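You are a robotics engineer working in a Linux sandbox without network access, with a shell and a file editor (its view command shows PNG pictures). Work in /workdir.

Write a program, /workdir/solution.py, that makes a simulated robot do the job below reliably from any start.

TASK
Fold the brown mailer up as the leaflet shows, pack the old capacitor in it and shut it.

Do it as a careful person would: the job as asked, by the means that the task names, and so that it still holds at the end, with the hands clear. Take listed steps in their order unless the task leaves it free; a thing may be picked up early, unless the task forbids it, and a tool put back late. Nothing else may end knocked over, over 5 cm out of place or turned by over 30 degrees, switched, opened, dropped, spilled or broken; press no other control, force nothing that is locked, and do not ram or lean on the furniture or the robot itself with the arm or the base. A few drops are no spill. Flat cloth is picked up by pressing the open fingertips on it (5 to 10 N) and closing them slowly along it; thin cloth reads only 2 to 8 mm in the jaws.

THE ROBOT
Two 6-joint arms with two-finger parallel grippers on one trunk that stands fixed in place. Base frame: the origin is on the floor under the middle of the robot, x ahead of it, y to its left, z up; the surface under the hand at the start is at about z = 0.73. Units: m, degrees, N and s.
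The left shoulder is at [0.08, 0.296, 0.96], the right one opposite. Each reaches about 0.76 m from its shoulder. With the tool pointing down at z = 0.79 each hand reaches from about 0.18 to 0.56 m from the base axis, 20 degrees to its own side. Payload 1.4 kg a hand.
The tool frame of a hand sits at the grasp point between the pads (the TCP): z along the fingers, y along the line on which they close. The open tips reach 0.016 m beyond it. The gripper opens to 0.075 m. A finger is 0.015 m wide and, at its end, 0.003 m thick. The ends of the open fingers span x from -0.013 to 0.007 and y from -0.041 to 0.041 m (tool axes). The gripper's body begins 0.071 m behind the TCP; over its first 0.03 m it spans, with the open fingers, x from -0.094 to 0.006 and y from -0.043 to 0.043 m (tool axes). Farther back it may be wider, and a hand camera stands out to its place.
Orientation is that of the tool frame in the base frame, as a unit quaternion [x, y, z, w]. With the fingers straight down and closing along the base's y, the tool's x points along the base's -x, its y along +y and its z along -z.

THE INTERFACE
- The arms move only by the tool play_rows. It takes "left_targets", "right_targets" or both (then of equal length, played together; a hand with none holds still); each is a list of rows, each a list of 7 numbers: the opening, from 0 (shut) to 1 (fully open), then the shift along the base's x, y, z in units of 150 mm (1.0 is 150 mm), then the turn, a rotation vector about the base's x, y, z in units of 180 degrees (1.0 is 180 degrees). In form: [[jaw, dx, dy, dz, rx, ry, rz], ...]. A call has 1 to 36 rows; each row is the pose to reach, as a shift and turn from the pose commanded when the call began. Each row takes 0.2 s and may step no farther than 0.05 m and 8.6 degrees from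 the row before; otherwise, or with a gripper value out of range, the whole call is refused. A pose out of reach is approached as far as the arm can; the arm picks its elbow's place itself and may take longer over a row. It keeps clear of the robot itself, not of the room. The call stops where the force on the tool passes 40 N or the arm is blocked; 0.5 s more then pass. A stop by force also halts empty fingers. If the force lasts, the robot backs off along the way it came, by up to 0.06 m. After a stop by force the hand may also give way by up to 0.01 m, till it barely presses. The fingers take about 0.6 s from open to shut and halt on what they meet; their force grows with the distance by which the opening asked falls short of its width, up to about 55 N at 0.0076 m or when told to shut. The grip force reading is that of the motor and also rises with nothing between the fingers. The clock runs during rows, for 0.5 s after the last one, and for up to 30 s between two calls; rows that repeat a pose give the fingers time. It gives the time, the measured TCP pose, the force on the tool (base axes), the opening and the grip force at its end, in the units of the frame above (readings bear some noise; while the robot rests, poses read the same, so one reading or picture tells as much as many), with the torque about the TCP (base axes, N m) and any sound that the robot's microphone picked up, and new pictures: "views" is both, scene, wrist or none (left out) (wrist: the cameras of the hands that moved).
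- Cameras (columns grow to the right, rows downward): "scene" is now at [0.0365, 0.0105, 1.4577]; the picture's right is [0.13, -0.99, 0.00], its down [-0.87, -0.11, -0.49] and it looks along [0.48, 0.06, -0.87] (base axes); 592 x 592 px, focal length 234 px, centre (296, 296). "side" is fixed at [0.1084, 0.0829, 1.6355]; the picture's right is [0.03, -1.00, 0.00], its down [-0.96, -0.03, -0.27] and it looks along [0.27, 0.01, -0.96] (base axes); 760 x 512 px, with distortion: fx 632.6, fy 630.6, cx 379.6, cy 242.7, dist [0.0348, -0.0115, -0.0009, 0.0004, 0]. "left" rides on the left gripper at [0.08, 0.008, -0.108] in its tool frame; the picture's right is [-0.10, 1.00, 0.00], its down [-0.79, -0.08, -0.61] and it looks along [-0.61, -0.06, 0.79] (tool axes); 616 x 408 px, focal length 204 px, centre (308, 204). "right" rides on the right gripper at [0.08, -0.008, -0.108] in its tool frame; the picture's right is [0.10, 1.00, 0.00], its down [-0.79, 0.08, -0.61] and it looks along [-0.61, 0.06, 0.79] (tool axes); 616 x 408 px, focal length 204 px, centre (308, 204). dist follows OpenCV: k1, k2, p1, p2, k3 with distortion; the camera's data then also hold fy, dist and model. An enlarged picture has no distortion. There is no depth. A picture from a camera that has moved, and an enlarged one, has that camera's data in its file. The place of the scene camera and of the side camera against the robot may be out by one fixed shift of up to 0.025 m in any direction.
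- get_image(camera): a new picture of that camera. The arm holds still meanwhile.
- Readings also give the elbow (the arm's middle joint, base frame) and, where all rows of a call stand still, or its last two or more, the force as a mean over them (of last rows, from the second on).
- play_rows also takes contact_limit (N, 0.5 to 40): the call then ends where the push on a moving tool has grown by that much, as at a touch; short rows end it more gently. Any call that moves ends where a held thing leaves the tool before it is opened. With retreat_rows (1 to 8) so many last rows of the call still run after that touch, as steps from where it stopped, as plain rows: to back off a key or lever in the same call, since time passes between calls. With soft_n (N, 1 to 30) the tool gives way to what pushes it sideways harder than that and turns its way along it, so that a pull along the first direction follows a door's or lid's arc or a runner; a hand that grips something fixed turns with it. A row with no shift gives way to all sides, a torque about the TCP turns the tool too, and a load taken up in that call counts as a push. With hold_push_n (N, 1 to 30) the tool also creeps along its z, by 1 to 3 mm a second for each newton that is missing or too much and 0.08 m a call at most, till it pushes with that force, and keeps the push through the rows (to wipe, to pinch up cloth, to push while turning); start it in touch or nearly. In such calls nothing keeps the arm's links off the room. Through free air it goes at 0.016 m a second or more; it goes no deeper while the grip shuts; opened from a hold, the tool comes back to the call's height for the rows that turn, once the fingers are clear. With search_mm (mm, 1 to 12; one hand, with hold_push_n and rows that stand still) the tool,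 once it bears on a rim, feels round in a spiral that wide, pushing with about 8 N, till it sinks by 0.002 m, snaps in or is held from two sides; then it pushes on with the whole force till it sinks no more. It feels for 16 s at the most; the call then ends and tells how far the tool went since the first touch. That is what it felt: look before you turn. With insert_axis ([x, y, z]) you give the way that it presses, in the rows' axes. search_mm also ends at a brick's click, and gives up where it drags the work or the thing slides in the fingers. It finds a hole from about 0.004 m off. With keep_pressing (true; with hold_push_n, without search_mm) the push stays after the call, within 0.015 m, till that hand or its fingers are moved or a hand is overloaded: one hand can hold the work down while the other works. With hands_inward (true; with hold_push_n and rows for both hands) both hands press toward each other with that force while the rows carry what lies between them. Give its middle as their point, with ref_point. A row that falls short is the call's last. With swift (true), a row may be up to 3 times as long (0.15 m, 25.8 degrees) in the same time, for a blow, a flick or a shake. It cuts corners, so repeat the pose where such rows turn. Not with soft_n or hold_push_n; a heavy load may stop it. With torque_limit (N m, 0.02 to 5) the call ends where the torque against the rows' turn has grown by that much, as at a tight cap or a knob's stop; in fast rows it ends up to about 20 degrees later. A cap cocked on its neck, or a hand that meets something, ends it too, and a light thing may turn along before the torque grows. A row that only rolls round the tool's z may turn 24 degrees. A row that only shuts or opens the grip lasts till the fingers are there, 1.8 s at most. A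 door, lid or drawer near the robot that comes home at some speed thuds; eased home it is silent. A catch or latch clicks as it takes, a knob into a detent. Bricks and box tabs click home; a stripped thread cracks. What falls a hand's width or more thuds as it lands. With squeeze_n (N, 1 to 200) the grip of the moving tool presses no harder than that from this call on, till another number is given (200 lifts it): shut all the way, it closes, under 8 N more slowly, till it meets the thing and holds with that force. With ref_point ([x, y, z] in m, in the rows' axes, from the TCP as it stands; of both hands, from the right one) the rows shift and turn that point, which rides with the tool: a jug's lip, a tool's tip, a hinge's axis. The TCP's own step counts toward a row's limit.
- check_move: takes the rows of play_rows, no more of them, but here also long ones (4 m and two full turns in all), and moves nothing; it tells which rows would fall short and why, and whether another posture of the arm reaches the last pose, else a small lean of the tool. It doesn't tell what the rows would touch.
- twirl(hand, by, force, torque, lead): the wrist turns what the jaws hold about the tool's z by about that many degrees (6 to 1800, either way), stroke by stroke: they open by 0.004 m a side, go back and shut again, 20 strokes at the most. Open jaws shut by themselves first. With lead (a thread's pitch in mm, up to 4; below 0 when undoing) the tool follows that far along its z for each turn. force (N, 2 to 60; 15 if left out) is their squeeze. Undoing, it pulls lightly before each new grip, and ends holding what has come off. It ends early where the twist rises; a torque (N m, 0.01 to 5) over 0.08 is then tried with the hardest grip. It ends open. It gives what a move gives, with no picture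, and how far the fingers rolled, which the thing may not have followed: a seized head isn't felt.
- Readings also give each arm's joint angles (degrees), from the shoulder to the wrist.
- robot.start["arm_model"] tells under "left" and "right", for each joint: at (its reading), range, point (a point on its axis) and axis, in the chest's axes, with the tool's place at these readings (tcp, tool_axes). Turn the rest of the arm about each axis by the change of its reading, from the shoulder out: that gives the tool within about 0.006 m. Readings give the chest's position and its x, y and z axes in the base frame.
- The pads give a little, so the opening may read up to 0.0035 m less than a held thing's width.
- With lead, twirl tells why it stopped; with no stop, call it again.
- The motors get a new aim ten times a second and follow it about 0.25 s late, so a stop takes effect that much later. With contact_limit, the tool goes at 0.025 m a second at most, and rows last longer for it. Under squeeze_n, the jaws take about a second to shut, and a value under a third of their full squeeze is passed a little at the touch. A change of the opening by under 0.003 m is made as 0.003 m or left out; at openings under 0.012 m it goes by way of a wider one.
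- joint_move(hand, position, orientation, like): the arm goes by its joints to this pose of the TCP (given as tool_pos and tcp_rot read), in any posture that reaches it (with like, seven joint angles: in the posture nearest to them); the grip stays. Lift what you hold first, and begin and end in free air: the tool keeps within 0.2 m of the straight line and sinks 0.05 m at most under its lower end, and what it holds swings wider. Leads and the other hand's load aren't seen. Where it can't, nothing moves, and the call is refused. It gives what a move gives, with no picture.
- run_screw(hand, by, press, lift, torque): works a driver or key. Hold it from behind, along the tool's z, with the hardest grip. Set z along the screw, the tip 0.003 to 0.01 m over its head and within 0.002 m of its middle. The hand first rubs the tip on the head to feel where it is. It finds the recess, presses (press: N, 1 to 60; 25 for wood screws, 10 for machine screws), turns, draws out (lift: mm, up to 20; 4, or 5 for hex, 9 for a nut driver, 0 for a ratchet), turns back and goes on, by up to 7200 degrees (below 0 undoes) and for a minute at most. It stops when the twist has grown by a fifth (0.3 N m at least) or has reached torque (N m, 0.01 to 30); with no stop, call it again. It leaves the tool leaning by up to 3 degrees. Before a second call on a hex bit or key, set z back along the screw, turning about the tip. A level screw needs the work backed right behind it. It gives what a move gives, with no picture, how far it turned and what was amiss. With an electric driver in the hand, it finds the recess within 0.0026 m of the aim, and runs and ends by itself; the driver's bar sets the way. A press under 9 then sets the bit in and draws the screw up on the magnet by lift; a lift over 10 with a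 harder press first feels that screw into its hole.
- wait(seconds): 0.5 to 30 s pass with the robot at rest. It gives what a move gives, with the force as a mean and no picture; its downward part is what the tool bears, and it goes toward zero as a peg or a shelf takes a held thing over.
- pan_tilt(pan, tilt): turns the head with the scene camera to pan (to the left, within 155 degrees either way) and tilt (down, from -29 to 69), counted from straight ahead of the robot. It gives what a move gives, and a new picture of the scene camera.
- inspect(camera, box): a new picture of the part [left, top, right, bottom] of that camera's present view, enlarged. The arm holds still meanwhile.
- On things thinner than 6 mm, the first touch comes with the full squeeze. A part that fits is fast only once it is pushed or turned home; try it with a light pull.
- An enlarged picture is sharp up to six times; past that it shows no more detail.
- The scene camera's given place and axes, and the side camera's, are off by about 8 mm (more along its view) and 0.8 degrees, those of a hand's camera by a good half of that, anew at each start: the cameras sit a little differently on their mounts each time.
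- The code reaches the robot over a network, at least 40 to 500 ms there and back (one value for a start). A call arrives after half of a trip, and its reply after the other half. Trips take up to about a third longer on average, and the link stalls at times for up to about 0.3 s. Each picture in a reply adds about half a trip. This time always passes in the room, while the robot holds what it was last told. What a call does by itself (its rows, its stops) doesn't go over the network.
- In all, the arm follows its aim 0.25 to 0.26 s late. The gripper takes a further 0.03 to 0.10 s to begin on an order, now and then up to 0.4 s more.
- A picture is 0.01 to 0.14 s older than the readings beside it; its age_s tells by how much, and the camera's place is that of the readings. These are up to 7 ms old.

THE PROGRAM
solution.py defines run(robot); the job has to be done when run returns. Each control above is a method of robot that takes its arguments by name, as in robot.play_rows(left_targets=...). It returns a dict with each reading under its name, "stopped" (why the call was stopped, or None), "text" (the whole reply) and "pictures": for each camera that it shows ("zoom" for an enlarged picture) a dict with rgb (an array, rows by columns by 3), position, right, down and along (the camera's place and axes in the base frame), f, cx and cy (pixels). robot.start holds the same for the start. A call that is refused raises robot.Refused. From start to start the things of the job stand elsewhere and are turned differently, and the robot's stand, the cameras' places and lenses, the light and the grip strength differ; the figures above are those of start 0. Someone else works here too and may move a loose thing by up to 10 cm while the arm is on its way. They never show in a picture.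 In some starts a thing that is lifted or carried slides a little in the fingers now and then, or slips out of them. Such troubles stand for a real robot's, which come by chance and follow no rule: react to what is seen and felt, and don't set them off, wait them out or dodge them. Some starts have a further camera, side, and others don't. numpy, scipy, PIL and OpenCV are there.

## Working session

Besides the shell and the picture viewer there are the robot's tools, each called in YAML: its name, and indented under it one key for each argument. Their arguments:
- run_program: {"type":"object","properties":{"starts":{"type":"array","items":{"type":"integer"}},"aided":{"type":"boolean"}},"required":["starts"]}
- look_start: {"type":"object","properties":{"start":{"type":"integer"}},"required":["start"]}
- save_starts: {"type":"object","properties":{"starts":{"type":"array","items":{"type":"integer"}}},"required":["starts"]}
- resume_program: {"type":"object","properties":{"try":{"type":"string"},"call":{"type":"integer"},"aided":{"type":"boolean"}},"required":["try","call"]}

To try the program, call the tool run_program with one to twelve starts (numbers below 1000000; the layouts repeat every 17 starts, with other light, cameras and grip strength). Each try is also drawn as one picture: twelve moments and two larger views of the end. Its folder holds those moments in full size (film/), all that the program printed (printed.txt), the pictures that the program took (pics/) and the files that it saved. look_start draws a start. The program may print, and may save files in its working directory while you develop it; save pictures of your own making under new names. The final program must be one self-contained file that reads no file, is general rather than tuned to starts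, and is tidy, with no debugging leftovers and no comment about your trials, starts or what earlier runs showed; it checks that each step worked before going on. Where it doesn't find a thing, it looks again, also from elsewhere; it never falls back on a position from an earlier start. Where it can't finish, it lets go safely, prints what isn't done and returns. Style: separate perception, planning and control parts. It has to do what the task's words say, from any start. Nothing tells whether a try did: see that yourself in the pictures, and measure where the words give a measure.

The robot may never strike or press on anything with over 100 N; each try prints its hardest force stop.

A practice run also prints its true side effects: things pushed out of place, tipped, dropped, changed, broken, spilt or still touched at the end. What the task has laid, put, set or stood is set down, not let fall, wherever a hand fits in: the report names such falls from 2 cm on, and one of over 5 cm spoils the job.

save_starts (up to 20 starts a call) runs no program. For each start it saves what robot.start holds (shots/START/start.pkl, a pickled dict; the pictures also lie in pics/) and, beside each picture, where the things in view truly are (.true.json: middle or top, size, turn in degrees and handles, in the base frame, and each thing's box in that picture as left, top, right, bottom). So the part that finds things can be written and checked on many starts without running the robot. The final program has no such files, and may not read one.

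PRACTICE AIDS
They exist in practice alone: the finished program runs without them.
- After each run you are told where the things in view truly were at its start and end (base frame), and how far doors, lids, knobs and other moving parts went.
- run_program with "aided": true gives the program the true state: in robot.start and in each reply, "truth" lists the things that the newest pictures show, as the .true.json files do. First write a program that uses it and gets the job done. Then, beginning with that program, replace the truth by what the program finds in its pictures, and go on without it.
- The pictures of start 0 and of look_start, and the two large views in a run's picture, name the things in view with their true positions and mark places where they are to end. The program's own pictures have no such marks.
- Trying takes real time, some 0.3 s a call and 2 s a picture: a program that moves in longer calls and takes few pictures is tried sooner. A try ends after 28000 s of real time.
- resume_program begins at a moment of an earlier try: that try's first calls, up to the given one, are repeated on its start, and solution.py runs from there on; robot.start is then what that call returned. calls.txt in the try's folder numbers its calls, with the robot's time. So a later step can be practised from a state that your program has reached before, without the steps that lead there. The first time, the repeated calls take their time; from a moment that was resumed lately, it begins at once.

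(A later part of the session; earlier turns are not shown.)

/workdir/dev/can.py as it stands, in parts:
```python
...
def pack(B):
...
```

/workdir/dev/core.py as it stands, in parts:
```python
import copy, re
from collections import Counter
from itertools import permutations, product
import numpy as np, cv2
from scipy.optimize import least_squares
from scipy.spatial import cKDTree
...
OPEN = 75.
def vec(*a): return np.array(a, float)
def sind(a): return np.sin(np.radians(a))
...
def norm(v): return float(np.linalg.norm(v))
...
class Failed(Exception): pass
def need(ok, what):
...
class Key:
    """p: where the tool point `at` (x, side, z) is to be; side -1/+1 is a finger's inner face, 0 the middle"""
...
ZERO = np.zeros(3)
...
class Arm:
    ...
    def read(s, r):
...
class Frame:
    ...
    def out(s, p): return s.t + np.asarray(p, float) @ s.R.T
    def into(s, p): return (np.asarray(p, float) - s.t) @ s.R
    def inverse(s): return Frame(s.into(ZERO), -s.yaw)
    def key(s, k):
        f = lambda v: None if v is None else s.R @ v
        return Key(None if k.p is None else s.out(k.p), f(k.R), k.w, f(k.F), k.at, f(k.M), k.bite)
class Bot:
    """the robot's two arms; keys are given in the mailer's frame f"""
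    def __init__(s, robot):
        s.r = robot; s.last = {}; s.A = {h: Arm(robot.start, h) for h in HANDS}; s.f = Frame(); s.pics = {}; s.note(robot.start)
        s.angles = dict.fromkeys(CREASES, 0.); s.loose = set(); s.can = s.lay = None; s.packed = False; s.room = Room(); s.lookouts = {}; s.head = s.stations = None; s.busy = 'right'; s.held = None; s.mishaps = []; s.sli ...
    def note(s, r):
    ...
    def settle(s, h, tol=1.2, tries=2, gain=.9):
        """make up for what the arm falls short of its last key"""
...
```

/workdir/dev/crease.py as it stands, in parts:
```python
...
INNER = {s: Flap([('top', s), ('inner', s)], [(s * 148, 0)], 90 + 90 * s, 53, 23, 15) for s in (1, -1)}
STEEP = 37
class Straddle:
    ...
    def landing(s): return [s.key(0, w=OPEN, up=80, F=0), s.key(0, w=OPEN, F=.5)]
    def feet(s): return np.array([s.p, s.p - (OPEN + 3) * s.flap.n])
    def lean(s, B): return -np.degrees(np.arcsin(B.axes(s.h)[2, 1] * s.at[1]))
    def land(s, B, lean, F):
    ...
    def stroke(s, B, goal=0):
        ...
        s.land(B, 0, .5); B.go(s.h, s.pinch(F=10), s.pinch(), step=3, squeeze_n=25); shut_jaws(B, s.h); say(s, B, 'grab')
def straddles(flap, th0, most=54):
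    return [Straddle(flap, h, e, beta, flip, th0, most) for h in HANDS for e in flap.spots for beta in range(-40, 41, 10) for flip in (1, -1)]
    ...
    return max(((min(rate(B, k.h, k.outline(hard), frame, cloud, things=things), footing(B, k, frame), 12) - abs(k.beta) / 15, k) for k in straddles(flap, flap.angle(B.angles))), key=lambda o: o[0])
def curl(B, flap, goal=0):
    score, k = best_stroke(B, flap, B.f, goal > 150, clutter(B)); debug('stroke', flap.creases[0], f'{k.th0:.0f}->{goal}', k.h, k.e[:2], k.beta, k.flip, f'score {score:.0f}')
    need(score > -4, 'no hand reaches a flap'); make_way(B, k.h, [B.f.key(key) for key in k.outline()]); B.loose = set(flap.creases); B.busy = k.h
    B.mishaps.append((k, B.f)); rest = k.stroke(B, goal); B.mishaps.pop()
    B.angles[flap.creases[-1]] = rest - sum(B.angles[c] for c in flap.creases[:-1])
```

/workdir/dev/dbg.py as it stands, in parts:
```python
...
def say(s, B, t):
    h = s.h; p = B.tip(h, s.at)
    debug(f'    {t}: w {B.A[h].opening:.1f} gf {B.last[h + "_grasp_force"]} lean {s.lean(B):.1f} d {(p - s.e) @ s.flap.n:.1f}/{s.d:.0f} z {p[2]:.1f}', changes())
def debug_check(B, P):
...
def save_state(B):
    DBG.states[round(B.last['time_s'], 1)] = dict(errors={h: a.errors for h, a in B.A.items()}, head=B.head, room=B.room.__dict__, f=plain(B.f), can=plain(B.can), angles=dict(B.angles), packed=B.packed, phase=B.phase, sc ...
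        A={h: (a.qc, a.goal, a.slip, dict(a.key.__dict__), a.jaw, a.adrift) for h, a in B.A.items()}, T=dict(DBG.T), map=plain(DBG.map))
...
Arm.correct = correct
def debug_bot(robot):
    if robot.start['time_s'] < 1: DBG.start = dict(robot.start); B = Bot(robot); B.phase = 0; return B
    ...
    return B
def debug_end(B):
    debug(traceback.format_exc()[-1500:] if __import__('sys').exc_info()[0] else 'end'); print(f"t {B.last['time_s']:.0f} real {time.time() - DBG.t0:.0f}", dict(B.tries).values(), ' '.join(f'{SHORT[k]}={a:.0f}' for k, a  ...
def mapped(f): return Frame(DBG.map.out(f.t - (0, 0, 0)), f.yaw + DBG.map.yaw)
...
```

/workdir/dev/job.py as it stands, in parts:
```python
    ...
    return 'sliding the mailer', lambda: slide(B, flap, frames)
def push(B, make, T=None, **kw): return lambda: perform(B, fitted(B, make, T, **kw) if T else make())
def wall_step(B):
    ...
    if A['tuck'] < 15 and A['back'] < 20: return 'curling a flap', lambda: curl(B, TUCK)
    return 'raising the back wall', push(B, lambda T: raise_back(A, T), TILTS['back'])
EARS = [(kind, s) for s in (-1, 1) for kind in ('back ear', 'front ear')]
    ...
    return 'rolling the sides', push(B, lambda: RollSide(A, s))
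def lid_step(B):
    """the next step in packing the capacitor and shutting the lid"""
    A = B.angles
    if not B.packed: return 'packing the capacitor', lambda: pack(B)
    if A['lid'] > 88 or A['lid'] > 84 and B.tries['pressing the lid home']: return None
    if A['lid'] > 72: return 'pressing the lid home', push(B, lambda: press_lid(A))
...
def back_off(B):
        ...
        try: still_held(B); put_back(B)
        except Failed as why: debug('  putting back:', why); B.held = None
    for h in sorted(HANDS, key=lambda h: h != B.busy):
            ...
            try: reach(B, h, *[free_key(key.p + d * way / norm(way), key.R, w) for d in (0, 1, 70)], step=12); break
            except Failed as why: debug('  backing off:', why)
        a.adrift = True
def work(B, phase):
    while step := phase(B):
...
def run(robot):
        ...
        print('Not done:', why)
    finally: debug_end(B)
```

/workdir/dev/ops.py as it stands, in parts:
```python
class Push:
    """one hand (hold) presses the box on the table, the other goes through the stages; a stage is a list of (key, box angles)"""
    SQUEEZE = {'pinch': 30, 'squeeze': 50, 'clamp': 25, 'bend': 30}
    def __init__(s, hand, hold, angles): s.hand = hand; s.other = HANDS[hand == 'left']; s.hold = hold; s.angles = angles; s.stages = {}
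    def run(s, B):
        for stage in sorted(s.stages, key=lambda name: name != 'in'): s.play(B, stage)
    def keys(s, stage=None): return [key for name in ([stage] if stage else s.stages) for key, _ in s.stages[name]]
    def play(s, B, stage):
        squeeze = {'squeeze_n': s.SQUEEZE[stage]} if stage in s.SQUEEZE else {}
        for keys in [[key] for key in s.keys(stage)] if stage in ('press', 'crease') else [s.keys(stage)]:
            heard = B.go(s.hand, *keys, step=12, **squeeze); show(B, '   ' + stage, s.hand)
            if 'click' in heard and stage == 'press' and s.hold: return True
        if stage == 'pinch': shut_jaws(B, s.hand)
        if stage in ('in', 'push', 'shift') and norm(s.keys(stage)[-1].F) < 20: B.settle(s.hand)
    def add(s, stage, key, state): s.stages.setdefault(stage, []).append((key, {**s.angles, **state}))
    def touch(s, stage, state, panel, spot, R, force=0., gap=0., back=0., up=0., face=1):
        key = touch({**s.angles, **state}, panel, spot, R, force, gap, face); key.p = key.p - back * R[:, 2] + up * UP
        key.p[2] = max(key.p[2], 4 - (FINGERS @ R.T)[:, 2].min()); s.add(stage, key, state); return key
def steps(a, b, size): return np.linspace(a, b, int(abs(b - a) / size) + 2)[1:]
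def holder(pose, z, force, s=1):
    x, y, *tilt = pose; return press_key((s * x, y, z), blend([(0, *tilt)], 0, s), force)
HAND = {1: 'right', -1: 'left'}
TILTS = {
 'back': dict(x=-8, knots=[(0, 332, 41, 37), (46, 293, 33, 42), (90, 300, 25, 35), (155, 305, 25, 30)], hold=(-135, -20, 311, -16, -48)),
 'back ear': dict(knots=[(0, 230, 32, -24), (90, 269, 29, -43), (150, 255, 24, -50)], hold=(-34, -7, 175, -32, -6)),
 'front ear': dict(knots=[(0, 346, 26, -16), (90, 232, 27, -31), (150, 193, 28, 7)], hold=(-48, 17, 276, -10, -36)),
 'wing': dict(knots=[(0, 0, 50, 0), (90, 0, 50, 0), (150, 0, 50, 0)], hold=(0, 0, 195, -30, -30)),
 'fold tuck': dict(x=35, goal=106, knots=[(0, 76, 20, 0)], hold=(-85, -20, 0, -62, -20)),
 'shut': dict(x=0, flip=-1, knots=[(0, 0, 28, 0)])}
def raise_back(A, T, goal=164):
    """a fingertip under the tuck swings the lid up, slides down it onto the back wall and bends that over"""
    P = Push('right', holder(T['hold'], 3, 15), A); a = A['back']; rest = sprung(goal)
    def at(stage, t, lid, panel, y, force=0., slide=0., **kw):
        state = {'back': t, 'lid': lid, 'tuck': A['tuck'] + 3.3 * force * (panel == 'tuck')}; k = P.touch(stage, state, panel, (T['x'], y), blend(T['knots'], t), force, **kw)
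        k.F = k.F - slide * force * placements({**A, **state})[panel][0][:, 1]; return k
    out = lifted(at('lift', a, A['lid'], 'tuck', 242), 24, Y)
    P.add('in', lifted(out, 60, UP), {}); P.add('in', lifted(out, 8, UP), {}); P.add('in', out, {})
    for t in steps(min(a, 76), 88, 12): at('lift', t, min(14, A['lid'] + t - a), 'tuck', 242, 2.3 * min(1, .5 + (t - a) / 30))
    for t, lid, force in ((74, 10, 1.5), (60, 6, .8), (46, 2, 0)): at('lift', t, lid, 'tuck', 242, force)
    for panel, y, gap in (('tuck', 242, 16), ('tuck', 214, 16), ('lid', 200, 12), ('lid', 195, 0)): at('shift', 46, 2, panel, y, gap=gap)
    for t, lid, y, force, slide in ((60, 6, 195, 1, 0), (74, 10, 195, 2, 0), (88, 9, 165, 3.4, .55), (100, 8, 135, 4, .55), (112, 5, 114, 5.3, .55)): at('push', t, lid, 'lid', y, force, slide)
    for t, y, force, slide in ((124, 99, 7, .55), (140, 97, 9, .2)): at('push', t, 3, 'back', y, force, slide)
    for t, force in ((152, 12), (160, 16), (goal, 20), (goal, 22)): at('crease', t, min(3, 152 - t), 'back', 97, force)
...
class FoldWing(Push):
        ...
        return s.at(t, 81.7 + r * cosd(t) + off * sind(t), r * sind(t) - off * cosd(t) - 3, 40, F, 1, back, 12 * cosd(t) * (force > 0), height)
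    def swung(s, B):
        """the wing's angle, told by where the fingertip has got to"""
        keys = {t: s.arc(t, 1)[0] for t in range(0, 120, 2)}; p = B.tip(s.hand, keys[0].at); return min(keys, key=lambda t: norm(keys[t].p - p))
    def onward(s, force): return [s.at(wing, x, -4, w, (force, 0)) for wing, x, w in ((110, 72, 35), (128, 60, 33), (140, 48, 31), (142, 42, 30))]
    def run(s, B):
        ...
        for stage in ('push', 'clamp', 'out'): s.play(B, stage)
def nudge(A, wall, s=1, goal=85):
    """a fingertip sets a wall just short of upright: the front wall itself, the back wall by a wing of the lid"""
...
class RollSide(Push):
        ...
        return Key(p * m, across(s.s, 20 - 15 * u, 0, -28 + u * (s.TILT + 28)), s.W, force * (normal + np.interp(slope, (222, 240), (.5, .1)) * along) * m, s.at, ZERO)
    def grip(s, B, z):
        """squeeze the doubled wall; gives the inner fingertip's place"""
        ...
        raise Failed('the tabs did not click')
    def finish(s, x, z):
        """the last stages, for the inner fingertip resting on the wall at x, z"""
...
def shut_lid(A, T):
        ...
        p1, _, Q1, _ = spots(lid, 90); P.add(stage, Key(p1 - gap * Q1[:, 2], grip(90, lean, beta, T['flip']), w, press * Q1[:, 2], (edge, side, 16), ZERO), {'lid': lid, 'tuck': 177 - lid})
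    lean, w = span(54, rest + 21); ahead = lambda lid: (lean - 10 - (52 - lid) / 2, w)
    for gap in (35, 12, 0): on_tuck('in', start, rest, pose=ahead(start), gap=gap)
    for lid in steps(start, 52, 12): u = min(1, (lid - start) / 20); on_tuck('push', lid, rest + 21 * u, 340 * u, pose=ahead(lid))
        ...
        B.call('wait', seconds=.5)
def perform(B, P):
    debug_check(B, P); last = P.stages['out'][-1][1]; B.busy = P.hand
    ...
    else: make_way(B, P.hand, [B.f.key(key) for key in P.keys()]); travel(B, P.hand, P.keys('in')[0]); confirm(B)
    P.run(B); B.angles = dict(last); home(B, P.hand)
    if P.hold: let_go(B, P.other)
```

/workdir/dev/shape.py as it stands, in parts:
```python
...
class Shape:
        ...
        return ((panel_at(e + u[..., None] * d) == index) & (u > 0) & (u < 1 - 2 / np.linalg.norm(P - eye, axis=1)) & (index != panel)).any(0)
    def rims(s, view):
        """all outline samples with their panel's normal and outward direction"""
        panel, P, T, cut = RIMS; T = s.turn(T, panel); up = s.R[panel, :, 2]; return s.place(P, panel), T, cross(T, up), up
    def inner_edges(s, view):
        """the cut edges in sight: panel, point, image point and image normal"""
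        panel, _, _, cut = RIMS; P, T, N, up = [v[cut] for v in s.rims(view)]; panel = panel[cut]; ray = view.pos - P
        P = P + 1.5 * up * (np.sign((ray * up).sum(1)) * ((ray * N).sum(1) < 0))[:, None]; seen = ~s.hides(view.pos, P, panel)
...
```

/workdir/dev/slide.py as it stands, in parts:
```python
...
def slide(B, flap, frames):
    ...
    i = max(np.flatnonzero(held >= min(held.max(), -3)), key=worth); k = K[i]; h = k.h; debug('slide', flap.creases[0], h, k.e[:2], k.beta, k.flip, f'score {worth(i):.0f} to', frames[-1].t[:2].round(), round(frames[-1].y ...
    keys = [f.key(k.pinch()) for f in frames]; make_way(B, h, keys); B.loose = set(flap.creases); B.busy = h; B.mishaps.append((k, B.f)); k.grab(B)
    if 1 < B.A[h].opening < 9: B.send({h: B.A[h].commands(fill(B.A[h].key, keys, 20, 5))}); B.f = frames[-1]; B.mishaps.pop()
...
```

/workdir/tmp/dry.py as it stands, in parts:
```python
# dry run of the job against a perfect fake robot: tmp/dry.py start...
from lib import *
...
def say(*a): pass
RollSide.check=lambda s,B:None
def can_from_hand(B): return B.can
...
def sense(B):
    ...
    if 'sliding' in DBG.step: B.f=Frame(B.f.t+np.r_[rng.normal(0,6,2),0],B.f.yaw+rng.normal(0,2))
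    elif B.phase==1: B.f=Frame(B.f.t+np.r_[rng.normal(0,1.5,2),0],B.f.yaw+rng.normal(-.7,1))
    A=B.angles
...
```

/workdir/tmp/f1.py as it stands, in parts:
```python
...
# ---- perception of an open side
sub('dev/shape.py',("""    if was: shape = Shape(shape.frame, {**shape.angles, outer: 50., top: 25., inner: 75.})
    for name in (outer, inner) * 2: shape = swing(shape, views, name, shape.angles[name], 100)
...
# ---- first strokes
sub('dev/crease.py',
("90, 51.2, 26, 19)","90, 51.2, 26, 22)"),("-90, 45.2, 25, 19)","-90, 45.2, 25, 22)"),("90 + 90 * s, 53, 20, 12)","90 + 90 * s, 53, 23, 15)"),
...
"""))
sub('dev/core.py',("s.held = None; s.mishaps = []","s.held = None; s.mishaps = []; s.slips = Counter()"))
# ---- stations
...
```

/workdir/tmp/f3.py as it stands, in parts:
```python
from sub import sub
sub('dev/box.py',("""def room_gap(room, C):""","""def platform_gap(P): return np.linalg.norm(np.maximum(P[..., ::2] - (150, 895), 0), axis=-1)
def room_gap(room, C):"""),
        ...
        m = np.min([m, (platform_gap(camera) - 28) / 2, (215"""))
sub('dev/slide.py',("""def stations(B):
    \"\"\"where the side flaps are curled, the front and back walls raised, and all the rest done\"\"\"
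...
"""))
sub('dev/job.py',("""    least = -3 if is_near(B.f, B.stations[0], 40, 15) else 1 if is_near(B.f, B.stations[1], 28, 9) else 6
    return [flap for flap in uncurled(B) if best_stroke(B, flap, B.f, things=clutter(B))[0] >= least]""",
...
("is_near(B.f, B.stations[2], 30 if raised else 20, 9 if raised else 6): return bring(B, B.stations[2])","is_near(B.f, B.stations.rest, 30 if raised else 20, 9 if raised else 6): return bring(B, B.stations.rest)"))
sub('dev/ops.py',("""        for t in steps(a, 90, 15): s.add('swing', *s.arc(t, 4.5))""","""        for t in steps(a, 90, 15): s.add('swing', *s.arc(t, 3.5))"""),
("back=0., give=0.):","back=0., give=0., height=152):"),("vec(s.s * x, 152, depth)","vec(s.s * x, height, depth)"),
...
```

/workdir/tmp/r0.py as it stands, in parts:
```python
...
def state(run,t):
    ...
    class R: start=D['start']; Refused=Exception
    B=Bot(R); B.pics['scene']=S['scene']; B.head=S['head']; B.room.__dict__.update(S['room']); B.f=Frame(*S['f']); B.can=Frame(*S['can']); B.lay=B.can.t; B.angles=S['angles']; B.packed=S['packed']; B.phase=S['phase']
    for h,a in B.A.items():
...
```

```bash
cd /workdir; cat > tmp/f4.py <<'EOF'
import re
from sub import sub
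def cut(path, start, end):
    t=open(path).read(); i=t.index(start); j=t.index(end,i); open(path,'w').write(t[:i]+t[j:])
# --- straddle execution out of the class
cut('dev/crease.py',"    def lean(s, B):","def straddles(")
sub('dev/crease.py',("    def feet(s):","""    def held(s, lean):
        key = s.key(lean, s.carried(max(lean, 0)), 14)
        if s.th0 < FLAT: key.bite = key.w - s.flap.L + 3
        return key
    def feet(s):"""),("STEEP = 37","FLAT = 15\nSTEEP = 37"),
("def curl(B, flap, goal=0):",'''def measured_lean(B, k): return -np.degrees(np.arcsin(B.axes(k.h)[2, 1] * k.at[1]))
def land(B, k, lean, F):
    travel(B, k.h, k.key(lean, w=OPEN, up=80, F=0)); confirm(B); heights = k.flap.L * sind(k.th0) + 20, 6, 2, -2
    B.go(k.h, *[k.key(lean, w=OPEN, up=up, F=0) for up in heights], k.key(lean, w=OPEN, F=.1), k.key(lean, w=OPEN, F=F), step=10)
def unrock(B, k, keys):
    B.go(k.h, *keys, k.key(k.TOP * .3, w=OPEN), k.key(0, w=OPEN, F=0), step=3, turn=4); B.go(k.h, k.key(0, w=OPEN, up=80, F=0))
def rock_up(B, k):
    first = k.th0 < FLAT; flap = k.flap; h = k.h; land(B, k, -4 if first else 0, .99)
    if first: say(k, B, 'land'); k.askew = np.clip(measured_lean(B, k) + 2.3, -2.5, 3)
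    squeeze = flap.C * (min(1.36, 1 + .12 * B.slips[flap]) if first else .65); start = -3 if first else 0
    B.go(h, *[k.held(start)] * 4, squeeze_n=squeeze); say(k, B, 'shut')
    B.go(h, *map(k.held, (start / 3, 2, 6, 10))); say(k, B, 10)
    B.go(h, *map(k.held, (14, 18, 22, 26)), squeeze_n=squeeze * .65 if first else flap.C * .56); say(k, B, 26)
    slipped = first and B.A[h].opening < flap.L - 1 and B.last[h + '_grasp_force'] < 3
    B.go(h, *map(k.held, np.linspace(30, k.TOP, 4)), squeeze_n=max(6, flap.C * .32)); say(k, B, 'top')
    unrock(B, k, map(k.held, np.linspace(k.TOP, k.TOP * .45, 6))); B.slips[flap] += slipped; need(not slipped, 'the finger slipped off the flap')
    return k.carried(k.TOP)
def fold_over(B, k, goal):
    h = k.h; land(B, k, 0, .99)
    B.go(h, *[k.key(lean, k.th0 + 50 * lean / k.TOP) for lean in np.linspace(0, k.TOP, 10)], squeeze_n=35); say(k, B, 'top')
    angle = max(k.th0 + 50, min(goal, 145)); B.go(h, *[k.key(k.TOP, angle)] * 2, step=2); say(k, B, f'to {angle}')
    if goal > 150:
        for beyond in (155, 165, 172): B.go(h, *[k.key(k.TOP, beyond, F=1.35)] * 2, step=2); say(k, B, f'to {beyond}')
        angle = 161
    unrock(B, k, [k.key(k.TOP, 135)] * int(angle > 140) + [k.key(k.TOP * .6, w=OPEN)]); return angle
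def grab(B, k):
    land(B, k, 0, .5); B.go(k.h, k.pinch(F=10), k.pinch(), step=3, squeeze_n=25); shut_jaws(B, k.h); say(k, B, 'grab')
def curl(B, flap, goal=0):'''),
("rest = k.stroke(B, goal);","rest = sprung(rock_up(B, k) if k.th0 < STEEP else fold_over(B, k, goal));"))
sub('dev/slide.py',("k.grab(B)","grab(B, k)"))
sub('dev/dbg.py',("{s.lean(B):.1f}","{measured_lean(B, s):.1f}"))
# --- push execution out of the classes
cut('dev/ops.py',"    def run(s, B):\n        for stage in sorted","    def keys(s, stage=None)")
cut('dev/ops.py',"    def play(s, B, stage):","    def add(s, stage")
cut('dev/ops.py',"    def swung(s, B):","    def onward(")
cut('dev/ops.py',"    def run(s, B):\n        s.play(B, 'in'); angle","def nudge(")
cut('dev/ops.py',"    def grip(s, B, z):","    def finish(s, x, z):")
sub('dev/ops.py',("    SQUEEZE = {'pinch': 30, 'squeeze': 50, 'clamp': 25, 'bend': 30}\n",""),
("def perform(B, P):",'''SQUEEZE = {'pinch': 30, 'squeeze': 50, 'clamp': 25, 'bend': 30}
def play(B, P, stage):
    squeeze = {'squeeze_n': SQUEEZE[stage]} if stage in SQUEEZE else {}
    for keys in [[key] for key in P.keys(stage)] if stage in ('press', 'crease') else [P.keys(stage)]:
        heard = B.go(P.hand, *keys, step=12, **squeeze); show(B, '   ' + stage, P.hand)
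        if 'click' in heard and stage == 'press' and P.hold: return True
    if stage == 'pinch': shut_jaws(B, P.hand)
    if stage in ('in', 'push', 'shift') and norm(P.keys(stage)[-1].F) < 20: B.settle(P.hand)
    return False
def play_stages(B, P):
    for stage in sorted(P.stages, key=lambda name: name != 'in'): play(B, P, stage)
def wing_angle(B, P):
    keys = {t: P.arc(t, 1)[0] for t in range(0, 120, 2)}; p = B.tip(P.hand, keys[0].at); return min(keys, key=lambda t: norm(keys[t].p - p))
def swing_wing(B, P):
    play(B, P, 'in'); angle, force = P.start, 2.8
    for _ in range(16):
        goal = min(angle + 14, 96); B.go(P.hand, P.arc(goal, force)[0], step=12); angle = wing_angle(B, P); show(B, f'   swing {goal:.0f} {force:.1f} -> {angle}', P.hand)
        force = np.clip(force + np.clip(.08 * (goal - 3 - angle), -.6, .8), 2.2, 8)
        if angle > 86: break
    P.stages['push'] = P.onward(np.clip(force + 1, 4.5, 8))
    for stage in ('push', 'clamp', 'out'): play(B, P, stage)
def grip_wall(B, P, z):
    B.go(P.hand, *[P.pinch(83, z)] * 3, squeeze_n=50); shut_jaws(B, P.hand, 13); show(B, '   grip', P.hand); p = B.tip(P.hand, P.at); return abs(p[0]), p[2]
def reseat(B, P, z):
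    for force in (3, 5):
        if 22.5 < z < 36: break
        B.go(P.hand, *[P.against(85, z, w, -4) for w in (12, 22, 22)], *[P.against(85, 27, 22, -4, rise=np.copysign(force, 27 - z))] * 2); show(B, '   reseat', P.hand)
        still_inside(B, P); z = grip_wall(B, P, 28)[1]
    return z
def still_inside(B, P): need(abs(B.tip(P.hand, P.at)[0]) < 108, 'the finger slipped off the side wall')
def roll_up(B, P):
    for stage in ('in', 'push', 'roll'): play(B, P, stage)
    for force in (6, 8):
        still_inside(B, P); B.go(P.hand, *[P.wipe(slope, force) for slope in P.SLOPES], step=12); show(B, '   wipe', P.hand)
        still_inside(B, P); play(B, P, 'squeeze'); shut_jaws(B, P.hand, 13); z = B.tip(P.hand, P.at)[2]
        if z < 41 and B.A[P.hand].opening < 16: break
    need(B.A[P.hand].opening < 16, 'the side wall did not roll up'); still_inside(B, P); return reseat(B, P, z)
def roll_and_lock(B, P):
    z = roll_up(B, P); B.go(P.hand, P.pinch(83, z, force=1)); let_go(B, P.other); hold_on(B, P.other, P.far)
    for _ in range(3):
        x, z = grip_wall(B, P, np.clip(z, 29, 33)); z = reseat(B, P, z); P.finish(np.clip(x, 81, 89), z); play(B, P, 'open'); play(B, P, 'turn'); still_inside(B, P)
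        if play(B, P, 'press'): play(B, P, 'out'); return
        B.go(P.hand, *P.keys('turn')[::-1], P.against(85, z, 30, -4), step=12); show(B, '   back', P.hand); still_inside(B, P)
    loose = [P.wipe(slope, force) for slope, force in ((240, 4), (222, 2), (205, 0))]; B.go(P.hand, *loose, lifted(loose[-1], 90, vec(.5 * P.s, -.2, .85)), step=10)
    raise Failed('the tabs did not click')
PLAYERS = {Push: play_stages, FoldWing: swing_wing, RollSide: roll_and_lock}
def perform(B, P):'''),("    P.run(B); B.angles","    PLAYERS[type(P)](B, P); B.angles"))
# --- names that clash under the renaming
t=open('dev/see.py').read(); open('dev/see.py','w').write(re.sub(r'\bs\.f\b','s.focal',t))
t=open('dev/shape.py').read(); open('dev/shape.py','w').write(re.sub(r'\bs\.f\b','s.focal',t).replace('def rims(s, view)','def rims(s)').replace('s.rims(view)','s.rims()').replace('panel, P, T, cut = RIMS; T','panel, P, T, _ = RIMS; T'))
t=open('dev/box.py').read(); open('dev/box.py','w').write(re.sub(r'\bs\.w\b','s.wrist',t))
sub('dev/core.py',("s.mishaps = []; s.slips = Counter()","s.mishaps = []; s.slips = Counter(); s.tries = Counter(); s.cleared = s.picked = None"),
("    def inverse(s): return Frame(s.into(ZERO), -s.yaw)\n",""),
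("        f = lambda v: None if v is None else s.R @ v\n        return Key(None if k.p is None else s.out(k.p), f(k.R), k.w, f(k.F), k.at, f(k.M), k.bite)",
 "        R, F, M = [None if v is None else s.R @ v for v in (k.R, k.F, k.M)]\n        return Key(None if k.p is None else s.out(k.p), R, k.w, F, k.at, M, k.bite)"),
("import copy, re\n","import copy\nimport re\n"),("import numpy as np, cv2\n","import cv2\nimport numpy as np\n"))
sub('dev/ops.py',("ahead = lambda lid: (lean - 10 - (52 - lid) / 2, w)","\n    def ahead(lid): return lean - 10 - (52 - lid) / 2, w"),("rest + 21); \n","rest + 21)\n"))
cut('dev/job.py',"def work(B, phase):","    finally: debug_end(B)")
sub('dev/job.py',("except Failed as why: debug('  putting back:', why); B.held = None","except Failed as why: report(f'The capacitor was not put back: {why}.'); B.held = None"),
("except Failed as why: debug('  backing off:', why)","except Failed as why: report(f'The {h} hand takes another way out: {why}.')"),
("    finally: debug_end(B)",'''def insist(B, act):
    for attempts_left in (2, 1, 0):
        try: return act(B)
        except Failed as why: need(attempts_left, why); report(f'Looking again: {why}.'); back_off(B)
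def work(B, phase):
    while step := phase(B):
        what, act = step; B.tries[what] += 1; need(B.tries[what] <= TRIES.get(what, 4), f'{what} has failed too often'); debug_step(B, what)
        try: act()
        except Failed as why: report(f'Trouble in {what}: {why}.'); back_off(B)
        insist(B, sense)
PHASES = {'raising the front and back walls': wall_step, 'locking the sides': side_step, 'packing the capacitor': pack_step, 'shutting the mailer': lid_step}
def run(robot):
    B = Bot(robot); todo = list(PHASES); debug_begin(B)
    try:
        insist(B, calibrate); insist(B, sense)
        while todo: work(B, PHASES[todo[0]]); todo.pop(0)
        report('The mailer is folded, packed and shut.')
    except (Failed, ValueError) as why:
        debug_error(); report(f"Not done: {', '.join(todo)} ({why})."); back_off(B)
    finally: debug_end(B)'''),
("""def lid_step(B):
    \"\"\"the next step in packing the capacitor and shutting the lid\"\"\"
    A = B.angles
    if not B.packed: return 'packing the capacitor', lambda: pack(B)
""","""def pack_step(B):
    if B.packed: return None
    return side_step(B) or ('packing the capacitor', lambda: pack(B))
def lid_step(B):
    A = B.angles
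"""),("def push(B, make","def pushing(B, make"))
t=open('dev/job.py').read(); open('dev/job.py','w').write(t.replace(', push(B,',', pushing(B,'))
cut('dev/dbg.py',"def debug_bot(robot):","def debug_end(B):")
sub('dev/dbg.py',("def debug_end(B):\n    debug(traceback.format_exc()[-1500:] if __import__('sys').exc_info()[0] else 'end');","def debug_begin(B): DBG.start = dict(B.r.start)\ndef debug_error(): debug(traceback.format_exc()[-1500:])\ndef report(text): debug('FAILED' if 'folded' not in text else '', text); print(text[:160])\ndef debug_end(B):\n    debug(traceback.format_exc()[-1500:] if __import__('sys').exc_info()[0] else 'end');"),("phase=B.phase, ",""))
sub('tmp/r0.py',("; B.phase=S['phase']",""))
sub('tmp/dry.py',("RollSide.check=lambda s,B:None","def still_inside(B,P): pass"),("elif B.phase==1:","elif 'ears' in DBG.step or 'sides' in DBG.step or 'upright' in DBG.step:"))
EOF
cp -r dev old/dev080b; PYTHONPATH=tmp python3 tmp/f4.py; ./b.sh; cd tmp; OMP_NUM_THREADS=1 timeout 500 python3 dry.py 2 5 | cut -c1-300; cd ..; python3 - <<'EOF'
import ast
t=ast.parse(''.join(open(f'dev/{n}.py').read() for n in 'core box see survey plan shape crease slide push can ops calib sense job'.split()))
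o=[]
for n in t.body:
    if isinstance(n,ast.FunctionDef): o.append(n.name+('*' if ast.get_docstring(n) else ''))
    elif isinstance(n,ast.ClassDef): o.append(n.name+('*' if ast.get_docstring(n) else '')+'{'+' '.join(m.name+('*' if ast.get_docstring(m) else '') for m in n.body if isinstance(m,ast.FunctionDef) and m.name!='__init__')+'}')
    elif isinstance(n,ast.Assign): o.append(ast.unparse(n.targets[0]))
print(' '.join(o))
EOF
```

```text
2 The mailer is folded, packed and shut.
t 982 real 15 dict_values([1, 5, 5, 2, 1, 4, 2, 2, 2, 1, 2, 1, 1]) fw=85 bw=85 l=91 tf=87 rfe=88 rbe=88 row=90 rwt=90 riw=90 rlw=88 lfe=88 lbe=88 low=90 lwt=90 liw=90 llw=88
5 The mailer is folded, packed and shut.
t 1021 real 16 dict_values([1, 5, 4, 4, 1, 4, 2, 2, 2, 1, 2, 1, 1]) fw=85 bw=85 l=91 tf=87 rfe=88 rbe=88 row=90 rwt=90 riw=90 rlw=88 lfe=88 lbe=88 low=90 lwt=90 liw=90 llw=88
HANDS (X, Y, UP) DOWN OPEN vec sind cosd norm spin expm logm Rx Ry Rz cross wrap camera_of Failed{} need Chain{moved links fk fk_many ik} Key*{offset tcp point} TIP ZERO fill Arm{correct* read joints_of* camera resync inward lead* torque joints now band force commands} Frame{out into key} Bot*{note call jm* regain* send settle* plan go tip axes} grip* TABLE mirrored panel_table* PANELS CREASES placements* panel_cloud CLOUDS box_cloud hand_gap* hand_balls* BALLS CAMERA_BALL Reach*{solve jacobian*} RADII poses platform_gap room_gap* arms_gap lookup View*{project scale move flow*} rim_samples* blank_map* BLANK panel_at SLOTS blank_rim RIM peak* across_edge* place_camera* Grid*{seen read size} AREA find_blank* whiteness find_can* print_lines* LABEL find_label* Room*{gap on_table} survey_room loaded* CAN clutter* rate* free_key SIDES ASIDE joint_line* arm_balls clearances route* move* travel behind_hand* vantages*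 calibration_poses* lookout* home make_way* panel_rims* RIMS lineage CARRIES FACES CORNERS SWING Shape*{place turn shifted speeds* silhouette hides* rims* inner_edges* outer_edges* overlap* edge_match worth agreement*} Sight*{prepare rays} blind_spots* slide_onto* swing* edge_pulls* refine* side_creases locked fit_side* fit_mailer* jaw_for* sprung Flap{angle} FRONT TUCK INNER FLAT STEEP Straddle*{R carried key pinch outline landing held feet} straddles standing* footing* is_near best_stroke measured_lean land unrock rock_up fold_over grab curl HANDLES ways_between* outline leeway* grips grip_margins* plan_slide* slide* Stations*{gap around curling_place} aim* finger_points* FINGERS OUTLINES inside touch* blend* lifted* press_key* can_key* finger_ends can_tilts awkwardness picking pick_up* reach still_held parking* carry set_down* park pack put_back* Push*{keys add touch} steps holder HAND TILTS raise_back* fold_ear* FoldWing*{at* arc onward} nudge* side_hold far_hold ridge_hold side_names across raise_side* RollSide*{push_inner_wall push_outer_wall* pinch against wipe finish*} fold_tuck* shut_lid* press_lid* fitted* hover hold_on let_go shut_jaws SQUEEZE play play_stages wing_angle swing_wing grip_wall reseat still_inside roll_up roll_and_lock PLAYERS perform look* look_at_table ERRORS fit_arms* BLANK_SPREAD spot_things* calibrate* sight* extent square hands_aside seek_mailer* locate_mailer* can_near seek_can* locate_can* sense* confirm* can_from_hand* uncurled curlable* route_of_mailer* clear_the_way* bring* pushing wall_step* EARS side_step* pack_step lid_step TRIES back_off* insist work PHASES run
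```

```bash
cd /workdir && wc -l dev/*.py solution.py && cat b.sh && ls tmp | head -100
```

```text
    32 dev/acts.py
    63 dev/base.py
    99 dev/box.py
    48 dev/calib.py
    61 dev/can.py
   212 dev/core.py
    80 dev/crease.py
    27 dev/curl0.py
    28 dev/curl1.py
    81 dev/dbg.py
    19 dev/e1.py
    29 dev/e10.py
     5 dev/e2.py
    42 dev/e3.py
    19 dev/e4.py
    13 dev/e5.py
    15 dev/e6.py
    29 dev/e7.py
    18 dev/e8.py
    32 dev/e9.py
    52 dev/flat.py
    96 dev/job.py
    38 dev/kin.py
   108 dev/mot.py
   267 dev/ops.py
   102 dev/plan.py
    28 dev/push.py
    60 dev/see.py
    56 dev/sense.py
    15 dev/setup12.py
   140 dev/shape.py
    80 dev/slide.py
    62 dev/survey.py
    12 dev/truesense.py
  1472 solution.py
  3540 total
cd /workdir; ./mk.sh core box see survey plan shape crease slide push can ops calib sense job dbg
a.png
b.png
body.py
c1.py
c2.py
c3.py
c4.py
c5.py
c6.py
c78.py
c82.py
cal.pkl
cal2.pkl
chk.py
d0.py
d1.py
d1.txt
d2.py
d2.txt
d3.py
d4.py
d5.py
d_a.txt
d_b.txt
dry.py
dry0.txt
dry1.txt
dry10.txt
dry11.txt
dry12.txt
dry13.txt
dry14.txt
dry15.txt
dry16.txt
dry2.txt
dry3.txt
dry4.txt
dry5.txt
dry6.txt
dry7.txt
dry8.txt
dry9.txt
e1.py
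e2.py
e3.py
e4.py
e5.py
e6.py
ev.sh
ev.txt
ev_076_start0.pkl
ev_076_start1.pkl
ev_076_start12.pkl
ev_076_start2.pkl
ev_076_start4.pkl
ev_076_start5.pkl
ev_077_start20.pkl
ev_077_start21.pkl
ev_077_start22.pkl
ev_077_start23.pkl
ev_077_start24.pkl
ev_077_start25.pkl
ev_077_start26.pkl
ev_077_start27.pkl
ev_077_start28.pkl
ev_077_start30.pkl
ev_077_start32.pkl
ev_077_start34.pkl
f1.py
f2.py
f3.py
f4.py
geo.py
keep.py
l1
l2
land.py
land2.py
lead.py
lib.py
mont.py
o1.py
o2.py
o3.py
o4.py
o5.py
o6.py
opt.py
p1.py
p2.py
p3.py
p4.py
p5.py
p6.py
p7.py
p8.py
r0.py
r1.py
res.npy
rolls.py
```

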